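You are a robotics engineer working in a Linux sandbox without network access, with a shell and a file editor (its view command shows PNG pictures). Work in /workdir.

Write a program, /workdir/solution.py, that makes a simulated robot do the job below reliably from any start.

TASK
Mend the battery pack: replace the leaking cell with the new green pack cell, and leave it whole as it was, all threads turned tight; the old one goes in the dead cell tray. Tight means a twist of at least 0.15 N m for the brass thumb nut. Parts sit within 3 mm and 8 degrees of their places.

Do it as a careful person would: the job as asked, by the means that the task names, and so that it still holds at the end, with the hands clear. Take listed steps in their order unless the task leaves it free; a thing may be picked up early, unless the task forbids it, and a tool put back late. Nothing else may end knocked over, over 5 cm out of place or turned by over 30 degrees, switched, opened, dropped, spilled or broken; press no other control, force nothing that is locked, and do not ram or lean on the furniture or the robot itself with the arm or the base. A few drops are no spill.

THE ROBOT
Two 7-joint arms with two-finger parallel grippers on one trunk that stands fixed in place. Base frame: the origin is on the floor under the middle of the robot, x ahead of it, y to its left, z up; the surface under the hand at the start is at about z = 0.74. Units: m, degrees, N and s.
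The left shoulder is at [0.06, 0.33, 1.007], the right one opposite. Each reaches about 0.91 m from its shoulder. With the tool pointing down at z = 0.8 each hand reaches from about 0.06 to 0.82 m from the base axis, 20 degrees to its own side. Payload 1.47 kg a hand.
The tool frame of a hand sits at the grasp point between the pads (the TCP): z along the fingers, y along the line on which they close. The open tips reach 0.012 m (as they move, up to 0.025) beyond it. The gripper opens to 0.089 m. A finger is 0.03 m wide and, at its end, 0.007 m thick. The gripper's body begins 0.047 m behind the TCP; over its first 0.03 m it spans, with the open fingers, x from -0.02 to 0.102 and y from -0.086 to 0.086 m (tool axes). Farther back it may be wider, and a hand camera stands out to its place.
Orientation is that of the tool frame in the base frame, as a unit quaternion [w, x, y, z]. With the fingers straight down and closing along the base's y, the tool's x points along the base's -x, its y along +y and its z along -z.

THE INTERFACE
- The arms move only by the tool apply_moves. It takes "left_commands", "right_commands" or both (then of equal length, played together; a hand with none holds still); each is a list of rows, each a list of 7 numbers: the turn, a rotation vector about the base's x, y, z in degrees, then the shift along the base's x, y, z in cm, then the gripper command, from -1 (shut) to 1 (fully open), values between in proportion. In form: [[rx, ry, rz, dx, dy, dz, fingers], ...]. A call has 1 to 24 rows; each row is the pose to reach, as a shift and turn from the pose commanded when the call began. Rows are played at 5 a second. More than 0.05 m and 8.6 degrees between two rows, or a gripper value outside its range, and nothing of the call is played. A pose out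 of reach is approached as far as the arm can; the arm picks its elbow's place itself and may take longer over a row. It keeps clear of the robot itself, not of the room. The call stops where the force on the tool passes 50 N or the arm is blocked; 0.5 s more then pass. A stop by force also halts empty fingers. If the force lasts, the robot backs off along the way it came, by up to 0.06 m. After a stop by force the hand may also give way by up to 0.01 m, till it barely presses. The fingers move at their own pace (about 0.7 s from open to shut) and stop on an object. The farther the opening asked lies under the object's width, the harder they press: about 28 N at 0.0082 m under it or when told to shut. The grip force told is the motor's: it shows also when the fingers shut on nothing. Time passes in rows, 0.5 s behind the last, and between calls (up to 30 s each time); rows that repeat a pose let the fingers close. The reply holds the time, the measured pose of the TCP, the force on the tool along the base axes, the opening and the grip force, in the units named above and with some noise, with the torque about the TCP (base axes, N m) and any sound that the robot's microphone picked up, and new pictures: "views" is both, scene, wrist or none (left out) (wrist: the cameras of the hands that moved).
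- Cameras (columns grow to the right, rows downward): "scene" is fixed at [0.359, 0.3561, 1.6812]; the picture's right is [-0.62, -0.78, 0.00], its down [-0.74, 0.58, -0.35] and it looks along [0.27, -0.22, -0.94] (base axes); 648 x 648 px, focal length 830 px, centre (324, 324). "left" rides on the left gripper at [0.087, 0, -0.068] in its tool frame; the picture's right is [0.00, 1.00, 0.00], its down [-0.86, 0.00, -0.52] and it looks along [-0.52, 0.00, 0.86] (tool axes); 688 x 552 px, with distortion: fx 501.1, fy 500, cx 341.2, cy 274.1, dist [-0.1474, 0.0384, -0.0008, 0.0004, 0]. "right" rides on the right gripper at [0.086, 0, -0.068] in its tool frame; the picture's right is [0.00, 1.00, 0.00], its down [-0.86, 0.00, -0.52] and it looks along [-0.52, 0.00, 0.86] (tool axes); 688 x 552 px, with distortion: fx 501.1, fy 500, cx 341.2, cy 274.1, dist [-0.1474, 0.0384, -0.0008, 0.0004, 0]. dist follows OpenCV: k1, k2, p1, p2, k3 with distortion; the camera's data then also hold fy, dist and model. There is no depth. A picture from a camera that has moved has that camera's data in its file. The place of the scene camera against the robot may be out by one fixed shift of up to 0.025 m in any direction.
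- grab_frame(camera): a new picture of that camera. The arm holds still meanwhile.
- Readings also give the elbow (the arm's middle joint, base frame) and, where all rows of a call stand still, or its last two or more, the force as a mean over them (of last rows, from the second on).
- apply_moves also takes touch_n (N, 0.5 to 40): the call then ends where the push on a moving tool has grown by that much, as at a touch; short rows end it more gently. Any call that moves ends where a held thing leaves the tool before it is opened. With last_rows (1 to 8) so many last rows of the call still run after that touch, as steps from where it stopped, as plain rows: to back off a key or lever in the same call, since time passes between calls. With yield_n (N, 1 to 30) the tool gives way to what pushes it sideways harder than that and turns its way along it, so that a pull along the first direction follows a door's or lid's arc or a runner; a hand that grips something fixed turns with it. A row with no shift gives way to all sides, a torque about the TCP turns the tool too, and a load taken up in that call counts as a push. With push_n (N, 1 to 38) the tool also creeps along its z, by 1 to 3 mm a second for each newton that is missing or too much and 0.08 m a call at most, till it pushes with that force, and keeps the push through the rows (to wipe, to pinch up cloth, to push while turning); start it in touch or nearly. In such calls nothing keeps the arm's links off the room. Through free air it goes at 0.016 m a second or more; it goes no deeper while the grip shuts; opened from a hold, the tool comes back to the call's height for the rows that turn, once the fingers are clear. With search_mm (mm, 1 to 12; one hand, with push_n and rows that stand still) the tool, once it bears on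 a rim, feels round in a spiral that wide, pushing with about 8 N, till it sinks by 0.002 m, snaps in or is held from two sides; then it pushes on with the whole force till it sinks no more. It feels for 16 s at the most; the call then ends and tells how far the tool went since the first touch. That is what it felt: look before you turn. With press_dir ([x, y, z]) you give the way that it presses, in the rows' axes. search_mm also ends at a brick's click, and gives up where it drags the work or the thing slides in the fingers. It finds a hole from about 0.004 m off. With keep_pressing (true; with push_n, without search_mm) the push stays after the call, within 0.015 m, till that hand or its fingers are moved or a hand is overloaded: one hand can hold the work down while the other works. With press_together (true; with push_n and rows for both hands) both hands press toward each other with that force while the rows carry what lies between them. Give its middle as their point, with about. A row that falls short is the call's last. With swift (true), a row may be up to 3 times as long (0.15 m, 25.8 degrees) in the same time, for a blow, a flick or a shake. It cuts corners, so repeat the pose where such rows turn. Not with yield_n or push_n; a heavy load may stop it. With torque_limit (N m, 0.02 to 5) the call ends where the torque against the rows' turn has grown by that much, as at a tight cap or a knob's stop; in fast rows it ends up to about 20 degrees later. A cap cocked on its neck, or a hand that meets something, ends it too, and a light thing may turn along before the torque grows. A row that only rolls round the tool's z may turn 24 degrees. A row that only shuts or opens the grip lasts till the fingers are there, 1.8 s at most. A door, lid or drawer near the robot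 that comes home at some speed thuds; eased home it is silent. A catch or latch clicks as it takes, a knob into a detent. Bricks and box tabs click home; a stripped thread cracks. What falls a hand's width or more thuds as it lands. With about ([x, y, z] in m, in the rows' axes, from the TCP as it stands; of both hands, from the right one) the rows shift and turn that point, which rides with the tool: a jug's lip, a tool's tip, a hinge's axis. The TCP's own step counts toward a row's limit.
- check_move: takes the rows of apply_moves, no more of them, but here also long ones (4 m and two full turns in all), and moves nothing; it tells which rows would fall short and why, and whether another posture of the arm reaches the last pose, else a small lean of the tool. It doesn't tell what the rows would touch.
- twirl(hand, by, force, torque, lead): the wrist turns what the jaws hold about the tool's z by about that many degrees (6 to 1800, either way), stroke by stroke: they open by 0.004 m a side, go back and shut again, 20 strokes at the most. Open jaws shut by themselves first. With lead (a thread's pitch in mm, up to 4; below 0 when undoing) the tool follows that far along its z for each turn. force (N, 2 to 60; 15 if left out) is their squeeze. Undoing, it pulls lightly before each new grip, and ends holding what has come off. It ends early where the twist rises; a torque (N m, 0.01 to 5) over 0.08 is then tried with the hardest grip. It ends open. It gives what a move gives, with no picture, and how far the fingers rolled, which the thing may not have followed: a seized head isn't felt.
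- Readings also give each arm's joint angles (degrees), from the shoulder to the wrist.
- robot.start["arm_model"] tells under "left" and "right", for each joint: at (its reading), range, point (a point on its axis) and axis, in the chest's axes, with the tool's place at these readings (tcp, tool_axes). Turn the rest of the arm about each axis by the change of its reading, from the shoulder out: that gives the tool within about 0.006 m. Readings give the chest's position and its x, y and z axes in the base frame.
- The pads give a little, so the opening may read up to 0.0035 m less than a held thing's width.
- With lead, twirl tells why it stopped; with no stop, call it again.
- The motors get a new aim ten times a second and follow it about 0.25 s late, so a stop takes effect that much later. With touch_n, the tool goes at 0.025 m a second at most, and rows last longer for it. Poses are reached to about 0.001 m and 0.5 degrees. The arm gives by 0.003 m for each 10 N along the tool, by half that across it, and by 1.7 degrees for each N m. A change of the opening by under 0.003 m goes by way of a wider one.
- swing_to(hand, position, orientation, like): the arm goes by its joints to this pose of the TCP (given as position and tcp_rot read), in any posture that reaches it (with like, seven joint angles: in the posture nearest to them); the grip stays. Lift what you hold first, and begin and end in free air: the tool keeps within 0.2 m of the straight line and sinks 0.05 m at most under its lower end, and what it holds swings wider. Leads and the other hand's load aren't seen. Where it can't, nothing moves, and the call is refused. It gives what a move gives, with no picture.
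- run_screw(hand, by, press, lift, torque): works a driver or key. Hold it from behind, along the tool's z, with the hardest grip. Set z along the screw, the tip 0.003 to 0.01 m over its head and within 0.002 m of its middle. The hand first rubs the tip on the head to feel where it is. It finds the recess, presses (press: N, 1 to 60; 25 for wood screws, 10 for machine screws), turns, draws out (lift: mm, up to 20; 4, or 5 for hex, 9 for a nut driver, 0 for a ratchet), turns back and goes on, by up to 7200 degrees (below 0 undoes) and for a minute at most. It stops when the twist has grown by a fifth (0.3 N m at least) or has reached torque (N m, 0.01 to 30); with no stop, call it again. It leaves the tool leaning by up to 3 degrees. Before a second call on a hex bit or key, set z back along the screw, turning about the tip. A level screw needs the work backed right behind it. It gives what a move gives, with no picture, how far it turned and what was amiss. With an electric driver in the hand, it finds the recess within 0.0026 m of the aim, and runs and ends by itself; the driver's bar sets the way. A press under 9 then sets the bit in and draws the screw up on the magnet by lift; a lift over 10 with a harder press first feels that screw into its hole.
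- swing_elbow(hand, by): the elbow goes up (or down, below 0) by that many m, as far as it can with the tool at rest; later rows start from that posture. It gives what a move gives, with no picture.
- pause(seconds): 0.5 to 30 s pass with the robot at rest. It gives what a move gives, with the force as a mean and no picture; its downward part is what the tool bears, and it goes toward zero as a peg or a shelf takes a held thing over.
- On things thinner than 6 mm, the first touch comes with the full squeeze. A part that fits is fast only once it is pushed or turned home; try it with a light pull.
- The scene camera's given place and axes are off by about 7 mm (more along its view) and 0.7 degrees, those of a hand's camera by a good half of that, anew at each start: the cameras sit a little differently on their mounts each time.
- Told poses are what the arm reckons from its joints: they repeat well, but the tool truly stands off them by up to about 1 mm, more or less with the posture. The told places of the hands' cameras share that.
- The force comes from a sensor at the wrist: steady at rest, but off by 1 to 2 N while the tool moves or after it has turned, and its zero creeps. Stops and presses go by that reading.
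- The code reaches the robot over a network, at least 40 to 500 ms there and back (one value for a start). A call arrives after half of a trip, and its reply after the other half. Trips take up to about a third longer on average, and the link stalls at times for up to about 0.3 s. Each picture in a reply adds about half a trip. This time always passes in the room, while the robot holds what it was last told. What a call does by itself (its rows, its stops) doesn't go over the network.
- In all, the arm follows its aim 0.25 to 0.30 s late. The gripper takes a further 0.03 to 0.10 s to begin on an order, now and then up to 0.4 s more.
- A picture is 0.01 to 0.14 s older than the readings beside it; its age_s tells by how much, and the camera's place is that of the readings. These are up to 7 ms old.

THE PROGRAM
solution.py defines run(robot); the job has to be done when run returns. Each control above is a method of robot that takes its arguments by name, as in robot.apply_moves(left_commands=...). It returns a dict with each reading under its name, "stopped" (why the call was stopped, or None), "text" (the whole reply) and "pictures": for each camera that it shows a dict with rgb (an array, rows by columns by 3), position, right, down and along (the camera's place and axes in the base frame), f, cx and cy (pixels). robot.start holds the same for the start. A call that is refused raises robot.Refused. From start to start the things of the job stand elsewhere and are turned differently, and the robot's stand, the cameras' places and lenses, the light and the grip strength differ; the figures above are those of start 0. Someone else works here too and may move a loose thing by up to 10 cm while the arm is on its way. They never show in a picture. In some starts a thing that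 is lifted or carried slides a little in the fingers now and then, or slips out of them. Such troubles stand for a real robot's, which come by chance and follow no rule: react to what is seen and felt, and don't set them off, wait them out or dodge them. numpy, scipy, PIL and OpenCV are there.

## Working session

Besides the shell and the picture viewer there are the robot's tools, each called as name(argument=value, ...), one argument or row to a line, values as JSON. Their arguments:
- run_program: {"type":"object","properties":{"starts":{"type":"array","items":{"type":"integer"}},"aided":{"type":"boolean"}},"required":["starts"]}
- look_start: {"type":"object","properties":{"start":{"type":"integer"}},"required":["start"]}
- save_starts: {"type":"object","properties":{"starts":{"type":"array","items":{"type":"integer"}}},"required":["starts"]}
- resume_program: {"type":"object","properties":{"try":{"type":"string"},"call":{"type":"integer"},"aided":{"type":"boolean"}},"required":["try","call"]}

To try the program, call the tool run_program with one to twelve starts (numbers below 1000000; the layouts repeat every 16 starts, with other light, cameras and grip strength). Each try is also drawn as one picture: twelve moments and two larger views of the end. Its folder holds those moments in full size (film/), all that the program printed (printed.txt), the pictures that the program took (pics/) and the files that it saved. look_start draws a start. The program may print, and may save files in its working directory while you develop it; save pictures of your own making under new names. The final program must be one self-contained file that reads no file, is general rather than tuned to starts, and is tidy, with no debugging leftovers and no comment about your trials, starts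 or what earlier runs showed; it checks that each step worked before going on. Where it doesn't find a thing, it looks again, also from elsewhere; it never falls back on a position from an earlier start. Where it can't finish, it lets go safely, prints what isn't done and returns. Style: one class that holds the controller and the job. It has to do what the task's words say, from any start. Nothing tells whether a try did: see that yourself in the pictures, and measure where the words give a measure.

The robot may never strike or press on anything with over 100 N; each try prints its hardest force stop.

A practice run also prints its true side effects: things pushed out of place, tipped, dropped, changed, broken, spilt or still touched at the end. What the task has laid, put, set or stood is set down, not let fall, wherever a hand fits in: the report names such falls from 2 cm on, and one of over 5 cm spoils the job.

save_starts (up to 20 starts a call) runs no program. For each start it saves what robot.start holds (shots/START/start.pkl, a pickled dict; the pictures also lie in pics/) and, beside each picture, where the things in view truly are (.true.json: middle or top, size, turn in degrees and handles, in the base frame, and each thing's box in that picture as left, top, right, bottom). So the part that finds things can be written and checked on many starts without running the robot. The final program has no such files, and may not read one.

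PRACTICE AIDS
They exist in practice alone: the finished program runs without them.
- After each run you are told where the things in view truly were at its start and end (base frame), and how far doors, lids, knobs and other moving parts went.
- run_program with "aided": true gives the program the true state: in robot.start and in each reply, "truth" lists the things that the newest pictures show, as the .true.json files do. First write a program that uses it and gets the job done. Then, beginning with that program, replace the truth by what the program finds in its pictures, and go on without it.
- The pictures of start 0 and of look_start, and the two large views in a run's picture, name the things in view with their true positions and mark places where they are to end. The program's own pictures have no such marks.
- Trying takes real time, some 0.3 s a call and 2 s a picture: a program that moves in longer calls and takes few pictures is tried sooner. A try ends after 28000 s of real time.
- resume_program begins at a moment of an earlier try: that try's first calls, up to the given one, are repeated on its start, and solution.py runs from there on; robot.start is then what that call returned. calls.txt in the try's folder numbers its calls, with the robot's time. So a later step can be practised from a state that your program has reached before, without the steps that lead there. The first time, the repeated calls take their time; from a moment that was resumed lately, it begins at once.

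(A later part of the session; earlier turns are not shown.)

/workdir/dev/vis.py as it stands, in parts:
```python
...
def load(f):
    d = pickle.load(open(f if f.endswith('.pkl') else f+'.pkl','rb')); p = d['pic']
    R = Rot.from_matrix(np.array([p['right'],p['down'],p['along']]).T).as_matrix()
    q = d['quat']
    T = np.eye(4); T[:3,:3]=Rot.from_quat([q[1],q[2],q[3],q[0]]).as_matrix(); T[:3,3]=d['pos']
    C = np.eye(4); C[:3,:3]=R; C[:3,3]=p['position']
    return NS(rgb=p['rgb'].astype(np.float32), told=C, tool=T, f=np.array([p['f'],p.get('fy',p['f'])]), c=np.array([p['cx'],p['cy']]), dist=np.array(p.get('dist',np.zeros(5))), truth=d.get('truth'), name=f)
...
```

View /workdir/tmp/v.png

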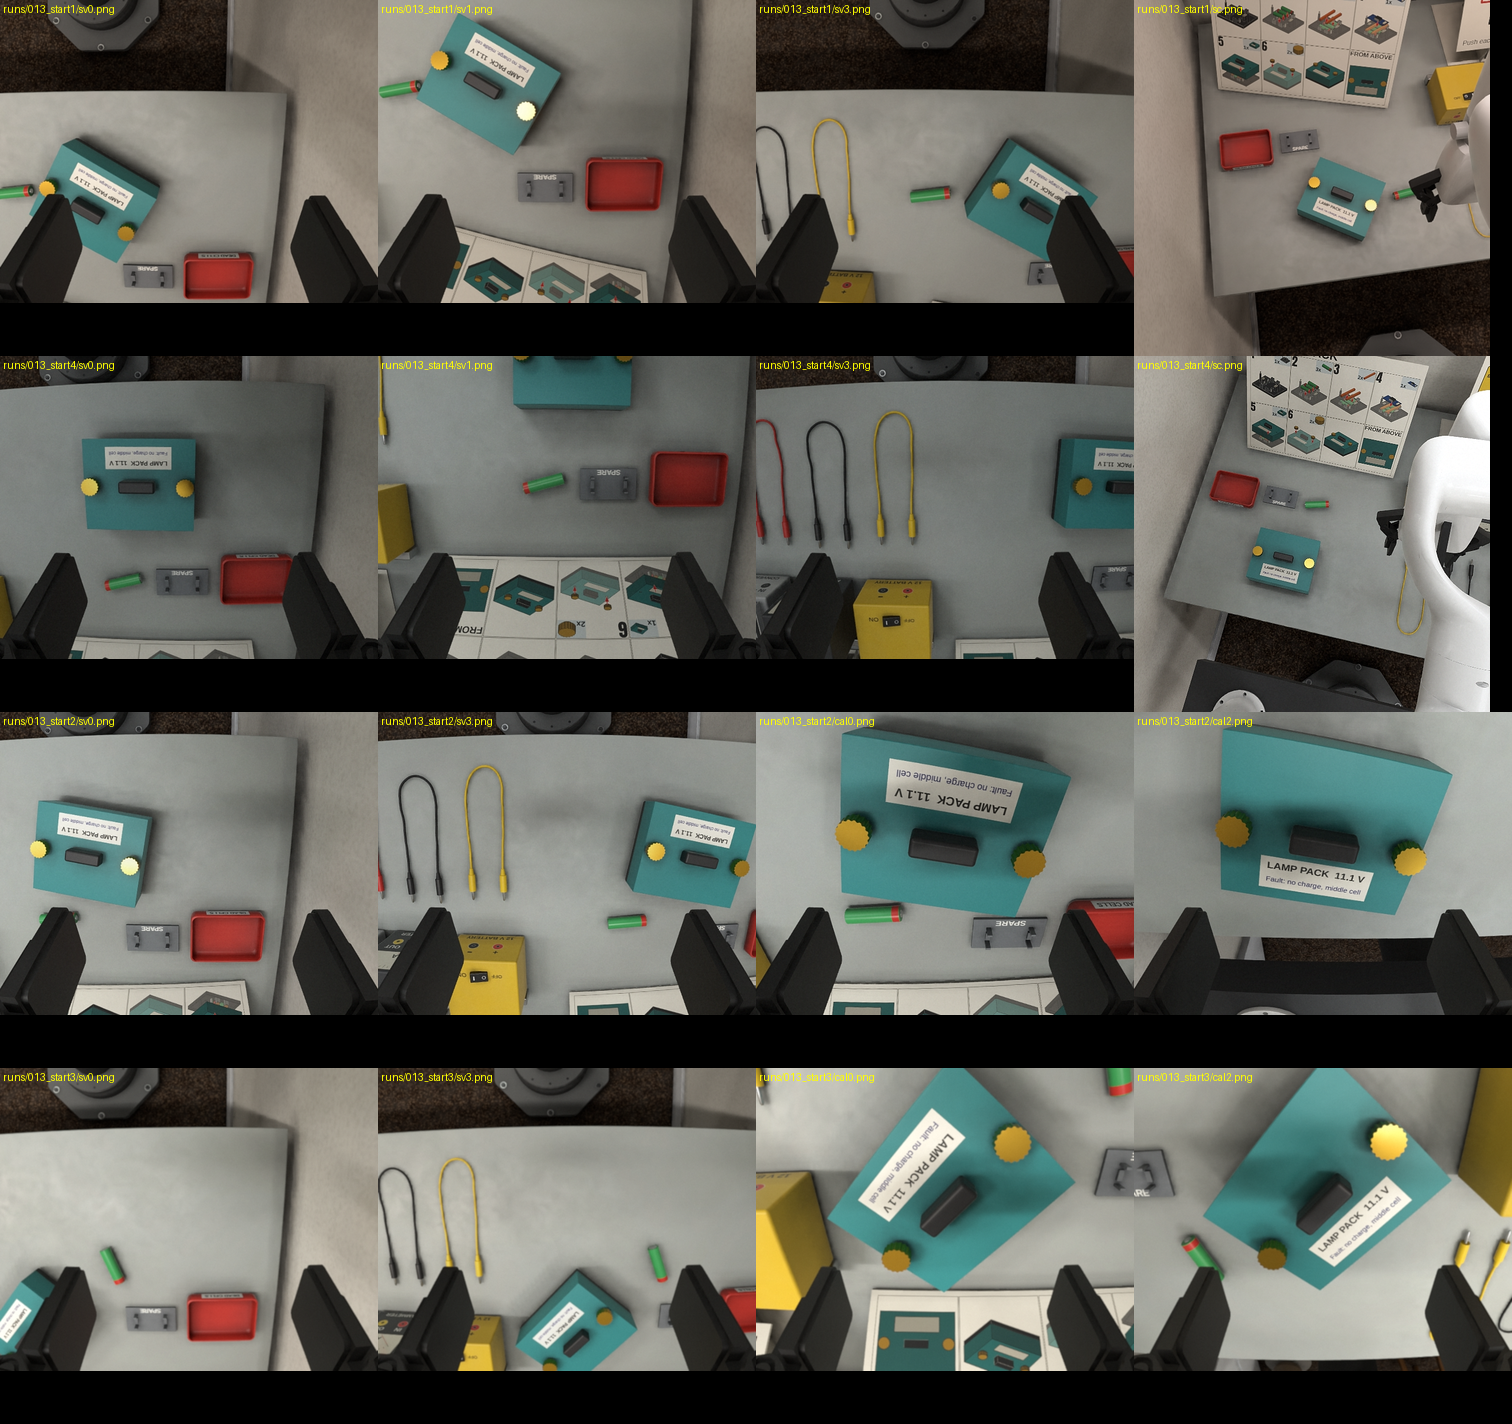

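```bash
cd /workdir; cat > dev/mask1.py <<'EOF'
import sys; sys.path.insert(0,'/workdir/dev')
from vis import *
import glob
def chroma(rgb):
    L=np.log(cv2.GaussianBlur(rgb,(0,0),2.5)+6)
    return np.dstack([L[...,0]-L[...,1], L[...,2]-L[...,1]])
ims=[]
for s in range(16):
    st=pickle.load(open(f'/workdir/shots/{s}/start.pkl','rb'))
    rgb=st['pictures']['left']['rgb'].astype(np.float32)
    r2=st['pictures']['right']['rgb'].astype(np.float32)
    ch=chroma(rgb); lum=rgb.mean(2)
    m=(np.abs(ch).max(2)<0.2)&(lum>70); m[:, 380:]=False; m[380:]=False
    ref=np.median(ch[m],0)
    d=ch-ref
    vis=np.dstack([128+d[...,0]*1500, np.full(lum.shape,128), 128+d[...,1]*1500]).clip(0,255)
    print(s, ref.round(3), np.median(lum[m]).round(), end=' | ')
    ims.append(cv2.resize(vis.astype(np.uint8),None,fx=.45,fy=.45,interpolation=cv2.INTER_AREA))
cv2.imwrite('/workdir/tmp/v.png',np.vstack([np.hstack(ims[i*4:i*4+4]) for i in range(4)])[:,:,::-1])
EOF
python3 dev/mask1.py
```

```text
0 [-0.029  0.006] 148.0 | 1 [ 0.02  -0.062] 135.0 | 2 [-0.019 -0.035] 146.0 | 3 [-0.002 -0.051] 171.0 | 4 [-0.037 -0.032] 112.0 | 5 [-0.021  0.035] 175.0 | 6 [-0.017  0.014] 157.0 | 7 [-0.007  0.005] 112.0 | 8 [-0.045  0.056] 158.0 | 9 [-0.014 -0.009] 113.0 | 10 [-0.029 -0.033] 181.0 | 11 [-0.023  0.021] 157.0 | 12 [-0.008 -0.006] 128.0 | 13 [ 0.034 -0.047] 172.0 | 14 [-0.068  0.025] 152.0 | 15 [0.001 0.007] 165.0 | 
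```

View /workdir/tmp/v.png

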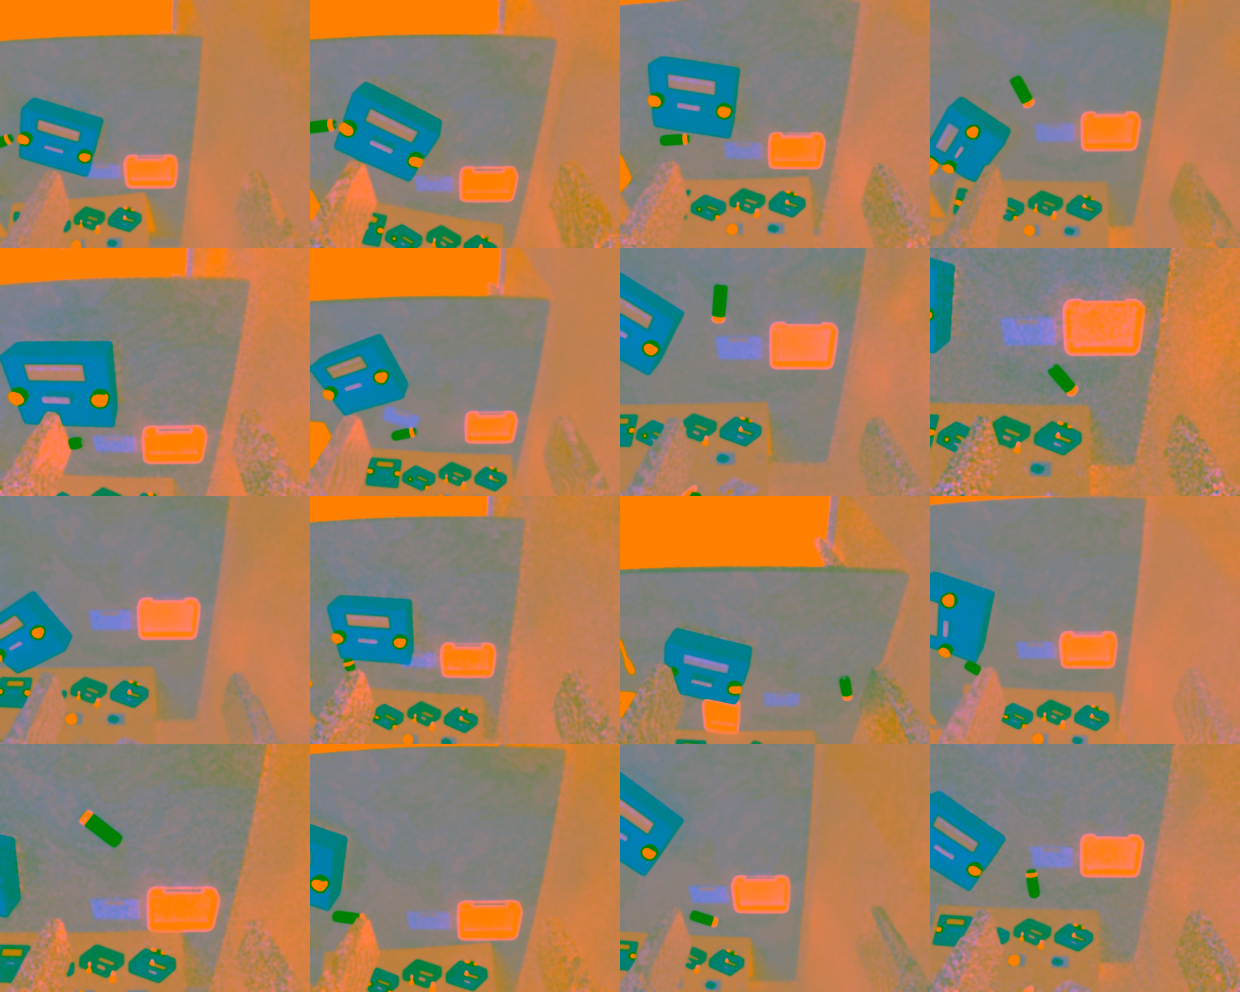

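```bash
cd /workdir; ls; ls runs dev; cat dev/base.py
```

```text
dev
pics
runs
shots
solution.py
start0
tmp
dev:
base.py
geo1.py
geo2.py
mask1.py
mont.py
vis.py

runs:
002_start0
003_start0
004_start0
005_start0
006_start0
007_start0
008_start0
009_start0
010_start0
011_start0
012_start0
013_start1
013_start2
013_start3
013_start4
import numpy as np, cv2, pickle, os, json
from scipy.spatial.transform import Rotation as Rot

def quat_to_rot(q):
    return Rot.from_quat([q[1], q[2], q[3], q[0]])
def rot_to_quat(r):
    x,y,z,w = r.as_quat(); return [float(w),float(x),float(y),float(z)]
DOWN = Rot.from_quat([0, 1, 0, 0])
def down(yaw, pitch=0):
    return Rot.from_euler('z', yaw, degrees=True) * Rot.from_euler('y', pitch, degrees=True) * DOWN

class Dev:
    def __init__(s, robot):
        s.r = robot; s.last = robot.start
        s.grip = {h: (s.last[h+'_grip_width'] if s.last[h+'_grip_force']<5 else 0) for h in ('left','right')}
        s.n = 0
        s.truth = robot.start.get('truth')
    def pos(s, h='left'): return np.array(s.last[h+'_position'])
    def rot(s, h='left'): return quat_to_rot(s.last[h+'_tcp_rot'])
    def note(s, rep, tag=''):
        s.n += 1
        snd = [l for l in rep['text'].split('\n') if 'heard' in l]
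        if snd: print('SOUND', snd, [k for k in rep if 'hear' in k])
        if s.n > 200: raise RuntimeError('too many calls')
        if rep.get('stopped') and 'as much as was asked' not in rep['stopped']: print('STOP', rep['stopped'])
        if 'left_position' in rep or 'right_position' in rep:
            s.last = {**s.last, **rep}
        if rep.get('truth'): s.truth = rep['truth']
        return rep
    def show(s, tag, h='left'):
        l = s.last
        print(tag, 't', l['time_s'], 'p', l[h+'_position'], 'F', l[h+'_force'], 'T', l[h+'_torque'], 'w', l[h+'_grip_width'], 'gf', l[h+'_grip_force'], 'stop', (l['stopped'] or '')[:60])
    def go(s, p=None, R=None, w=None, h='left', step=0.04, rstep=8, hold=0, views='none', **kw):
        p0, R0 = s.pos(h), s.rot(h)
        p = p0 if p is None else np.array(p, float)
        R = R0 if R is None else R
        if w is not None: s.grip[h] = w
        g = float(np.clip(s.grip[h]/0.0888*2-1, -1, 1))
        rv = (R*R0.inv()).as_rotvec(degrees=True); d = p-p0
        n = max(1, int(np.ceil(max(np.linalg.norm(d)/step, np.linalg.norm(rv)/rstep))))
        if n+hold > 24:
            f = 20/n
            rep = s.go(p0+d*f, Rot.from_rotvec(rv*f, degrees=True)*R0, None, h, step, rstep, **kw)
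            if rep['stopped']: return rep
            return s.go(p, R, None, h, step, rstep, hold, views, **kw)
        rows = [[*(rv*k/n), *(d*100*k/n), g] for k in range(1, n+1)]
        rows += [rows[-1]]*hold
        rows = [[float(v) for v in r] for r in rows]
        return s.note(s.r.apply_moves(**{h+'_commands': rows}, views=views, **kw))
    def snap(s, name, cam='left'):
        rep = s.note(s.r.grab_frame(camera=cam))
        pic = rep['pictures'][cam]
        pickle.dump({'pic': pic, 'truth': rep.get('truth'), 'pos': s.pos(), 'quat': s.last['left_tcp_rot']}, open(name+'.pkl', 'wb'))
        cv2.imwrite(name+'.png', pic['rgb'][:, :, ::-1])
        return pic
    def thing(s, name):
        T = s.truth['things'] if isinstance(s.truth, dict) else s.truth
        return [t for t in T if t['name'] == name]
    def brief(s, rep, h='left'):
        skip = ('right_', 'chest', 'left_elbow', 'left_joint', 'left joints')
        print(' | '.join(l for l in rep['text'].split('\n') if not l.startswith(skip)))
    def tr(s, *names):
        for t in s.truth:
            if any(n in t['name'] for n in names):
                print('   ', t['name'], t.get('centre', t.get('top')), t.get('size'), t.get('yaw'), t.get('tilt'), t.get('foot_top_z'))
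    def fine(s, p, R=None, tol=0.0003, h='left'):
        for i in range(3):
            s.go(p, R, hold=1, h=h)
            if np.linalg.norm(s.pos(h)-p) < tol: break
    def g(s, w): return float(np.clip(w/0.0888*2-1, -1, 1))
    def roll(s, deg, dz=0, w=None, pre=0, post=None, npost=0, per=23.5, **kw):
        if w is not None: s.grip['left'] = w
        g = s.g(s.grip['left'])
        n = int(np.ceil(abs(deg)/per))
        rows = [[0,0,0,0,0,0,g]]*pre+[[0,0,deg*k/n,0,0,dz*100*k/n,g] for k in range(1,n+1)]
        if post is not None:
            s.grip['left'] = post
            rows += [rows[-1][:6]+[s.g(post)]]*npost
        return s.note(s.r.apply_moves(left_commands=[[float(v) for v in r] for r in rows], **kw))
    def yaw(s):
        x = s.rot().apply([-1,0,0]); return np.degrees(np.arctan2(x[1],x[0]))
    def mf(s, tag=''):
        s.note(s.r.pause(seconds=0.5)); print('  mean', tag, s.last['left_mean force'], s.pos())
    def looks(s, name, c, yaws, z=0.86):
        for k,y in enumerate(yaws):
            s.go([c[0],c[1],z], down(y), hold=1)
            s.snap(f'{name}{k}')
    def check(s, poses, h='left', w=0):
        p0, R0 = s.pos(h), s.rot(h)
        rows = [[*map(float,(R*R0.inv()).as_rotvec(degrees=True)), *map(float,(np.array(p)-p0)*100), s.g(w)] for p,R in poses]
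        return s.r.check_move(**{h+'_commands': rows})

def lean(az, th, side=1):
    a, t = np.radians(az), np.radians(th)
    z = -np.array([np.cos(a)*np.sin(t), np.sin(a)*np.sin(t), np.cos(t)])
    x = side*np.array([-np.sin(a), np.cos(a), 0])
    return Rot.from_matrix(np.c_[x, np.cross(z, x), z])

def press(d, tip, az=-120, th=40, f=20):
    R = lean(az, th, -1); zt = R.apply([0,0,1]); p = tip-zt*0.025
    d.go(p-zt*0.05+[0,0,0.06], R, h='right', w=0)
    d.go(p+[0,0,0.012], R, h='right', hold=1)
    d.go(p+[0,0,-0.008], R, h='right', step=0.001, touch_n=3); d.show('rtouch','right')
    rep = d.note(d.r.apply_moves(right_commands=[[0,0,0,0,0,0,-1]]*6, push_n=f, press_dir=[0,0,-1], keep_pressing=True)); d.show('rpress','right')
    return R
def pull(d, tag, dz=0.014, lim=25):
    p = d.pos()
    for k in range(int(dz/0.001)):
        g = d.g(d.grip['left'])
        rep = d.note(d.r.apply_moves(left_commands=[[0,0,0,0,0,0.1,g]]))
        print(tag, k, rep['left_position'], rep['left_force'], rep['left_torque'], rep['right_position'], rep['right_force'], [l for l in rep['text'].split('\n') if 'sound' in l or 'hear' in l])
        if abs(rep['left_force'][2])>lim: return False
    return abs(rep['left_force'][2])<2.5
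def pull(d, tag, dz=0.008, lim=25, sign=1):
    for k in range(int(dz/0.001)):
        g = d.g(d.grip['left'])
        rep = d.note(d.r.apply_moves(left_commands=[[0,0,0,0,0,0.1*sign,g]]))
        snd = [l for l in rep['text'].split('\n') if 'hear' in l]
        print(tag, k, rep['left_position'], rep['left_force'], snd)
        if abs(rep['left_force'][2])>lim: return False
        if snd and sign>0: return True
    return abs(rep['left_force'][2])<2.5
def unpress(d):
    d.go(d.pos('right')+[0,0,0.03], h='right', step=0.01)
    d.go(d.pos('right')+[-0.03,-0.1,0.08], h='right')
    d.go([0.40,-0.2,0.95], h='right')
def setdown(d, q, R, z0, w):
    d.go(list(q)+[0.86], R); d.go(list(q)+[z0])
    d.go(list(q)+[z0-0.02], step=0.0015, touch_n=2); d.show('set')
    d.go(w=w, hold=1)
    d.go(list(q)+[0.85])
```

```bash
cd /workdir; cat dev/vis.py; cat dev/mont.py; cat dev/mask1.py
```

```text
import numpy as np, cv2, pickle
from scipy.optimize import least_squares
from scipy.spatial.transform import Rotation as Rot
from types import SimpleNamespace as NS

def load(f):
    d = pickle.load(open(f if f.endswith('.pkl') else f+'.pkl','rb')); p = d['pic']
    R = Rot.from_matrix(np.array([p['right'],p['down'],p['along']]).T).as_matrix()
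    q = d['quat']
    T = np.eye(4); T[:3,:3]=Rot.from_quat([q[1],q[2],q[3],q[0]]).as_matrix(); T[:3,3]=d['pos']
    C = np.eye(4); C[:3,:3]=R; C[:3,3]=p['position']
    return NS(rgb=p['rgb'].astype(np.float32), told=C, tool=T, f=np.array([p['f'],p.get('fy',p['f'])]), c=np.array([p['cx'],p['cy']]), dist=np.array(p.get('dist',np.zeros(5))), truth=d.get('truth'), name=f)
def pose(t, rv=(0,0,0)):
    M=np.eye(4); M[:3,:3]=Rot.from_rotvec(rv).as_matrix(); M[:3,3]=t; return M
def flat(x,y,z,yaw): return pose([x,y,z],[0,0,np.radians(yaw)])
def app(M,P): return np.asarray(P)@M[:3,:3].T+M[:3,3]
def proj(v, cam, P):
    q=(np.asarray(P)-cam[:3,3])@cam[:3,:3]; z=np.maximum(q[...,2],1e-3); x,y=q[...,0]/z,q[...,1]/z
    r2=np.minimum(x*x+y*y,1.5); k1,k2,p1,p2,k3=v.dist; s=1+r2*(k1+r2*(k2+r2*k3))
    return np.stack([x*s+2*p1*x*y+p2*(r2+2*x*x), y*s+p1*(r2+2*y*y)+2*p2*x*y],-1)*v.f+v.c
def ray(v, cam, px):
    K=np.array([[v.f[0],0,v.c[0]],[0,v.f[1],v.c[1]],[0,0,1]])
    n=cv2.undistortPoints(np.array(px,float).reshape(-1,1,2),K,v.dist).reshape(-1,2)
    return np.c_[n,np.ones(len(n))]@cam[:3,:3].T
def box(x0,x1,y0,y1,z0,z1): return np.array([[x,y,z] for x in (x0,x1) for y in (y0,y1) for z in sorted({z0,z1})])
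def rodx(x0,x1,y,z,r,n=32):
    a=np.arange(n)*2*np.pi/n
    return np.concatenate([np.c_[np.full(n,x),y+r*np.cos(a),z+r*np.sin(a)] for x in (x0,x1)])
def rodz(x,y,z0,z1,r,n=32):
    a=np.arange(n)*2*np.pi/n
    return np.concatenate([np.c_[x+r*np.cos(a),y+r*np.sin(a),np.full(n,z)] for z in sorted({z0,z1})])
FEAT={'dark':(-1/3,-1/3,-1/3),'light':(1/3,1/3,1/3),'teal':(-1,.5,.5),'orange':(1,0,-1),'blue':(-1,0,1),'green':(-.5,1,-.5),'brass':(.5,.5,-1),'red':(1,-.5,-.5)}
def samples(v,cam,V,sp=5):
    q=(V-cam[:3,3])@cam[:3,:3]; xy=q[:,:2]/np.maximum(q[:,2:],1e-3)*v.f
    a=cv2.convexHull(xy.astype(np.float32),returnPoints=False).ravel(); b=np.roll(a,-1)
    I,J,T=[],[],[]
    for i,j in zip(a,b):
        L=np.linalg.norm(xy[i]-xy[j]); n=min(60,max(1,int(L/sp)))
        t=(np.arange(n)+.5)/n
        if L>20: t=(3+t*(L-6))/L
        I+= [i]*n; J+=[j]*n; T+=list(t)
    return np.array(I),np.array(J),np.array(T)[:,None]
def measure(v,cam,V,feat,k,thr=5):
    I,J,T=samples(v,cam,V)
    P=V[I]*(1-T)+V[J]*T; px=proj(v,cam,P); t=proj(v,cam,P+(V[J]-V[I])*1e-3)-px
    t/=np.linalg.norm(t,axis=1,keepdims=True)+1e-12; n=np.c_[t[:,1],-t[:,0]]
    o=np.arange(-k-1,k+2); g=(px[:,None]+n[:,None]*o[None,:,None]).astype(np.float32)
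    img=cv2.GaussianBlur(v.rgb@np.array(FEAT[feat],np.float32),(0,0),0.8)
    pr=cv2.remap(img,g[...,0],g[...,1],cv2.INTER_LINEAR,borderMode=cv2.BORDER_REPLICATE)
    d=(pr[:,:-2]-pr[:,2:])/2; j=np.argmax(d[:,1:-1],1)+1; r=np.arange(len(d))
    a,b,c=d[r,j-1],d[r,j],d[r,j+1]
    off=j-k+np.clip(0.5*(a-c)/np.minimum(a-2*b+c,-1e-6),-1,1)
    H,W=img.shape
    ok=(b>thr)&(b>=a)&(b>=c)&(px[:,0]>3)&(px[:,0]<W-4)&(px[:,1]>3)&(px[:,1]<H-4)
    return I[ok],J[ok],T[ok],n[ok],(px+n*off[:,None])[ok]
def fit(scene,p0,sig,ks=(14,8,4,3,3)):
    """scene(p)-> list of (view,cam,V,feat)"""
    names=list(p0); x0=np.array([p0[n] for n in names],float); s=np.array([sig.get(n,0) for n in names],float); free=s>0
    u=np.zeros(free.sum())
    def par(u):
        x=x0.copy(); x[free]+=u*s[free]; return NS(**dict(zip(names,x)))
    for k in ks:
        M=[measure(v,cam,V,f,k) for v,cam,V,f in scene(par(u))]
        def res(u,split=False):
            out=[((proj(v,cam,V[I]*(1-T)+V[J]*T)-q)*n).sum(1) for (v,cam,V,f),(I,J,T,n,q) in zip(scene(par(u)),M)]
            return out if split else np.concatenate(out+[u*0.3])
        u=least_squares(res,u,loss='cauchy',f_scale=max(0.5,k/6),max_nfev=12,diff_step=None).x
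    r=np.concatenate(res(u,True)); print('n',len(r),'med',np.median(abs(r)).round(2),'in1',(abs(r)<1).mean().round(2))
    return par(u),res(u,True)
def draw(items,out,scale=2,crop=None):
    v=items[0][0]; im=cv2.resize(v.rgb.astype(np.uint8),None,fx=scale,fy=scale,interpolation=cv2.INTER_CUBIC)
    for v,cam,V,f in items:
        I,J,T=samples(v,cam,V,4)
        for p in proj(v,cam,V[I]*(1-T)+V[J]*T):
            if abs(p).max()<3000: cv2.circle(im,tuple(np.round((p+.5)*scale-.5).astype(int)),1,(255,0,255),-1)
    if crop: im=im[crop[1]*scale:crop[3]*scale,crop[0]*scale:crop[2]*scale]
    if out: cv2.imwrite(out,im[:,:,::-1])
    return im
import sys, glob
from PIL import Image, ImageDraw
# usage: mont.py cols scale files...
cols=int(sys.argv[1]); sc=float(sys.argv[2]); fs=sys.argv[3:]
ims=[Image.open(f).convert('RGB') for f in fs]
w=int(max(i.width for i in ims)*sc); h=int(max(i.height for i in ims)*sc)
W=Image.new('RGB',(w*cols,h*((len(ims)+cols-1)//cols)))
for k,(f,im) in enumerate(zip(fs,ims)):
    im=im.resize((int(im.width*sc),int(im.height*sc)),Image.LANCZOS)
    ImageDraw.Draw(im).text((3,3),'/'.join(f.split('/')[-3:])[-40:],fill=(255,255,0))
    W.paste(im,((k%cols)*w,(k//cols)*h))
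W.save('/workdir/tmp/v.png')
import sys; sys.path.insert(0,'/workdir/dev')
from vis import *
import glob
def chroma(rgb):
    L=np.log(cv2.GaussianBlur(rgb,(0,0),2.5)+6)
    return np.dstack([L[...,0]-L[...,1], L[...,2]-L[...,1]])
ims=[]
for s in range(16):
    st=pickle.load(open(f'/workdir/shots/{s}/start.pkl','rb'))
    rgb=st['pictures']['left']['rgb'].astype(np.float32)
    r2=st['pictures']['right']['rgb'].astype(np.float32)
    ch=chroma(rgb); lum=rgb.mean(2)
    m=(np.abs(ch).max(2)<0.2)&(lum>70); m[:, 380:]=False; m[380:]=False
    ref=np.median(ch[m],0)
    d=ch-ref
    vis=np.dstack([128+d[...,0]*1500, np.full(lum.shape,128), 128+d[...,1]*1500]).clip(0,255)
    print(s, ref.round(3), np.median(lum[m]).round(), end=' | ')
    ims.append(cv2.resize(vis.astype(np.uint8),None,fx=.45,fy=.45,interpolation=cv2.INTER_AREA))
cv2.imwrite('/workdir/tmp/v.png',np.vstack([np.hstack(ims[i*4:i*4+4]) for i in range(4)])[:,:,::-1])
```

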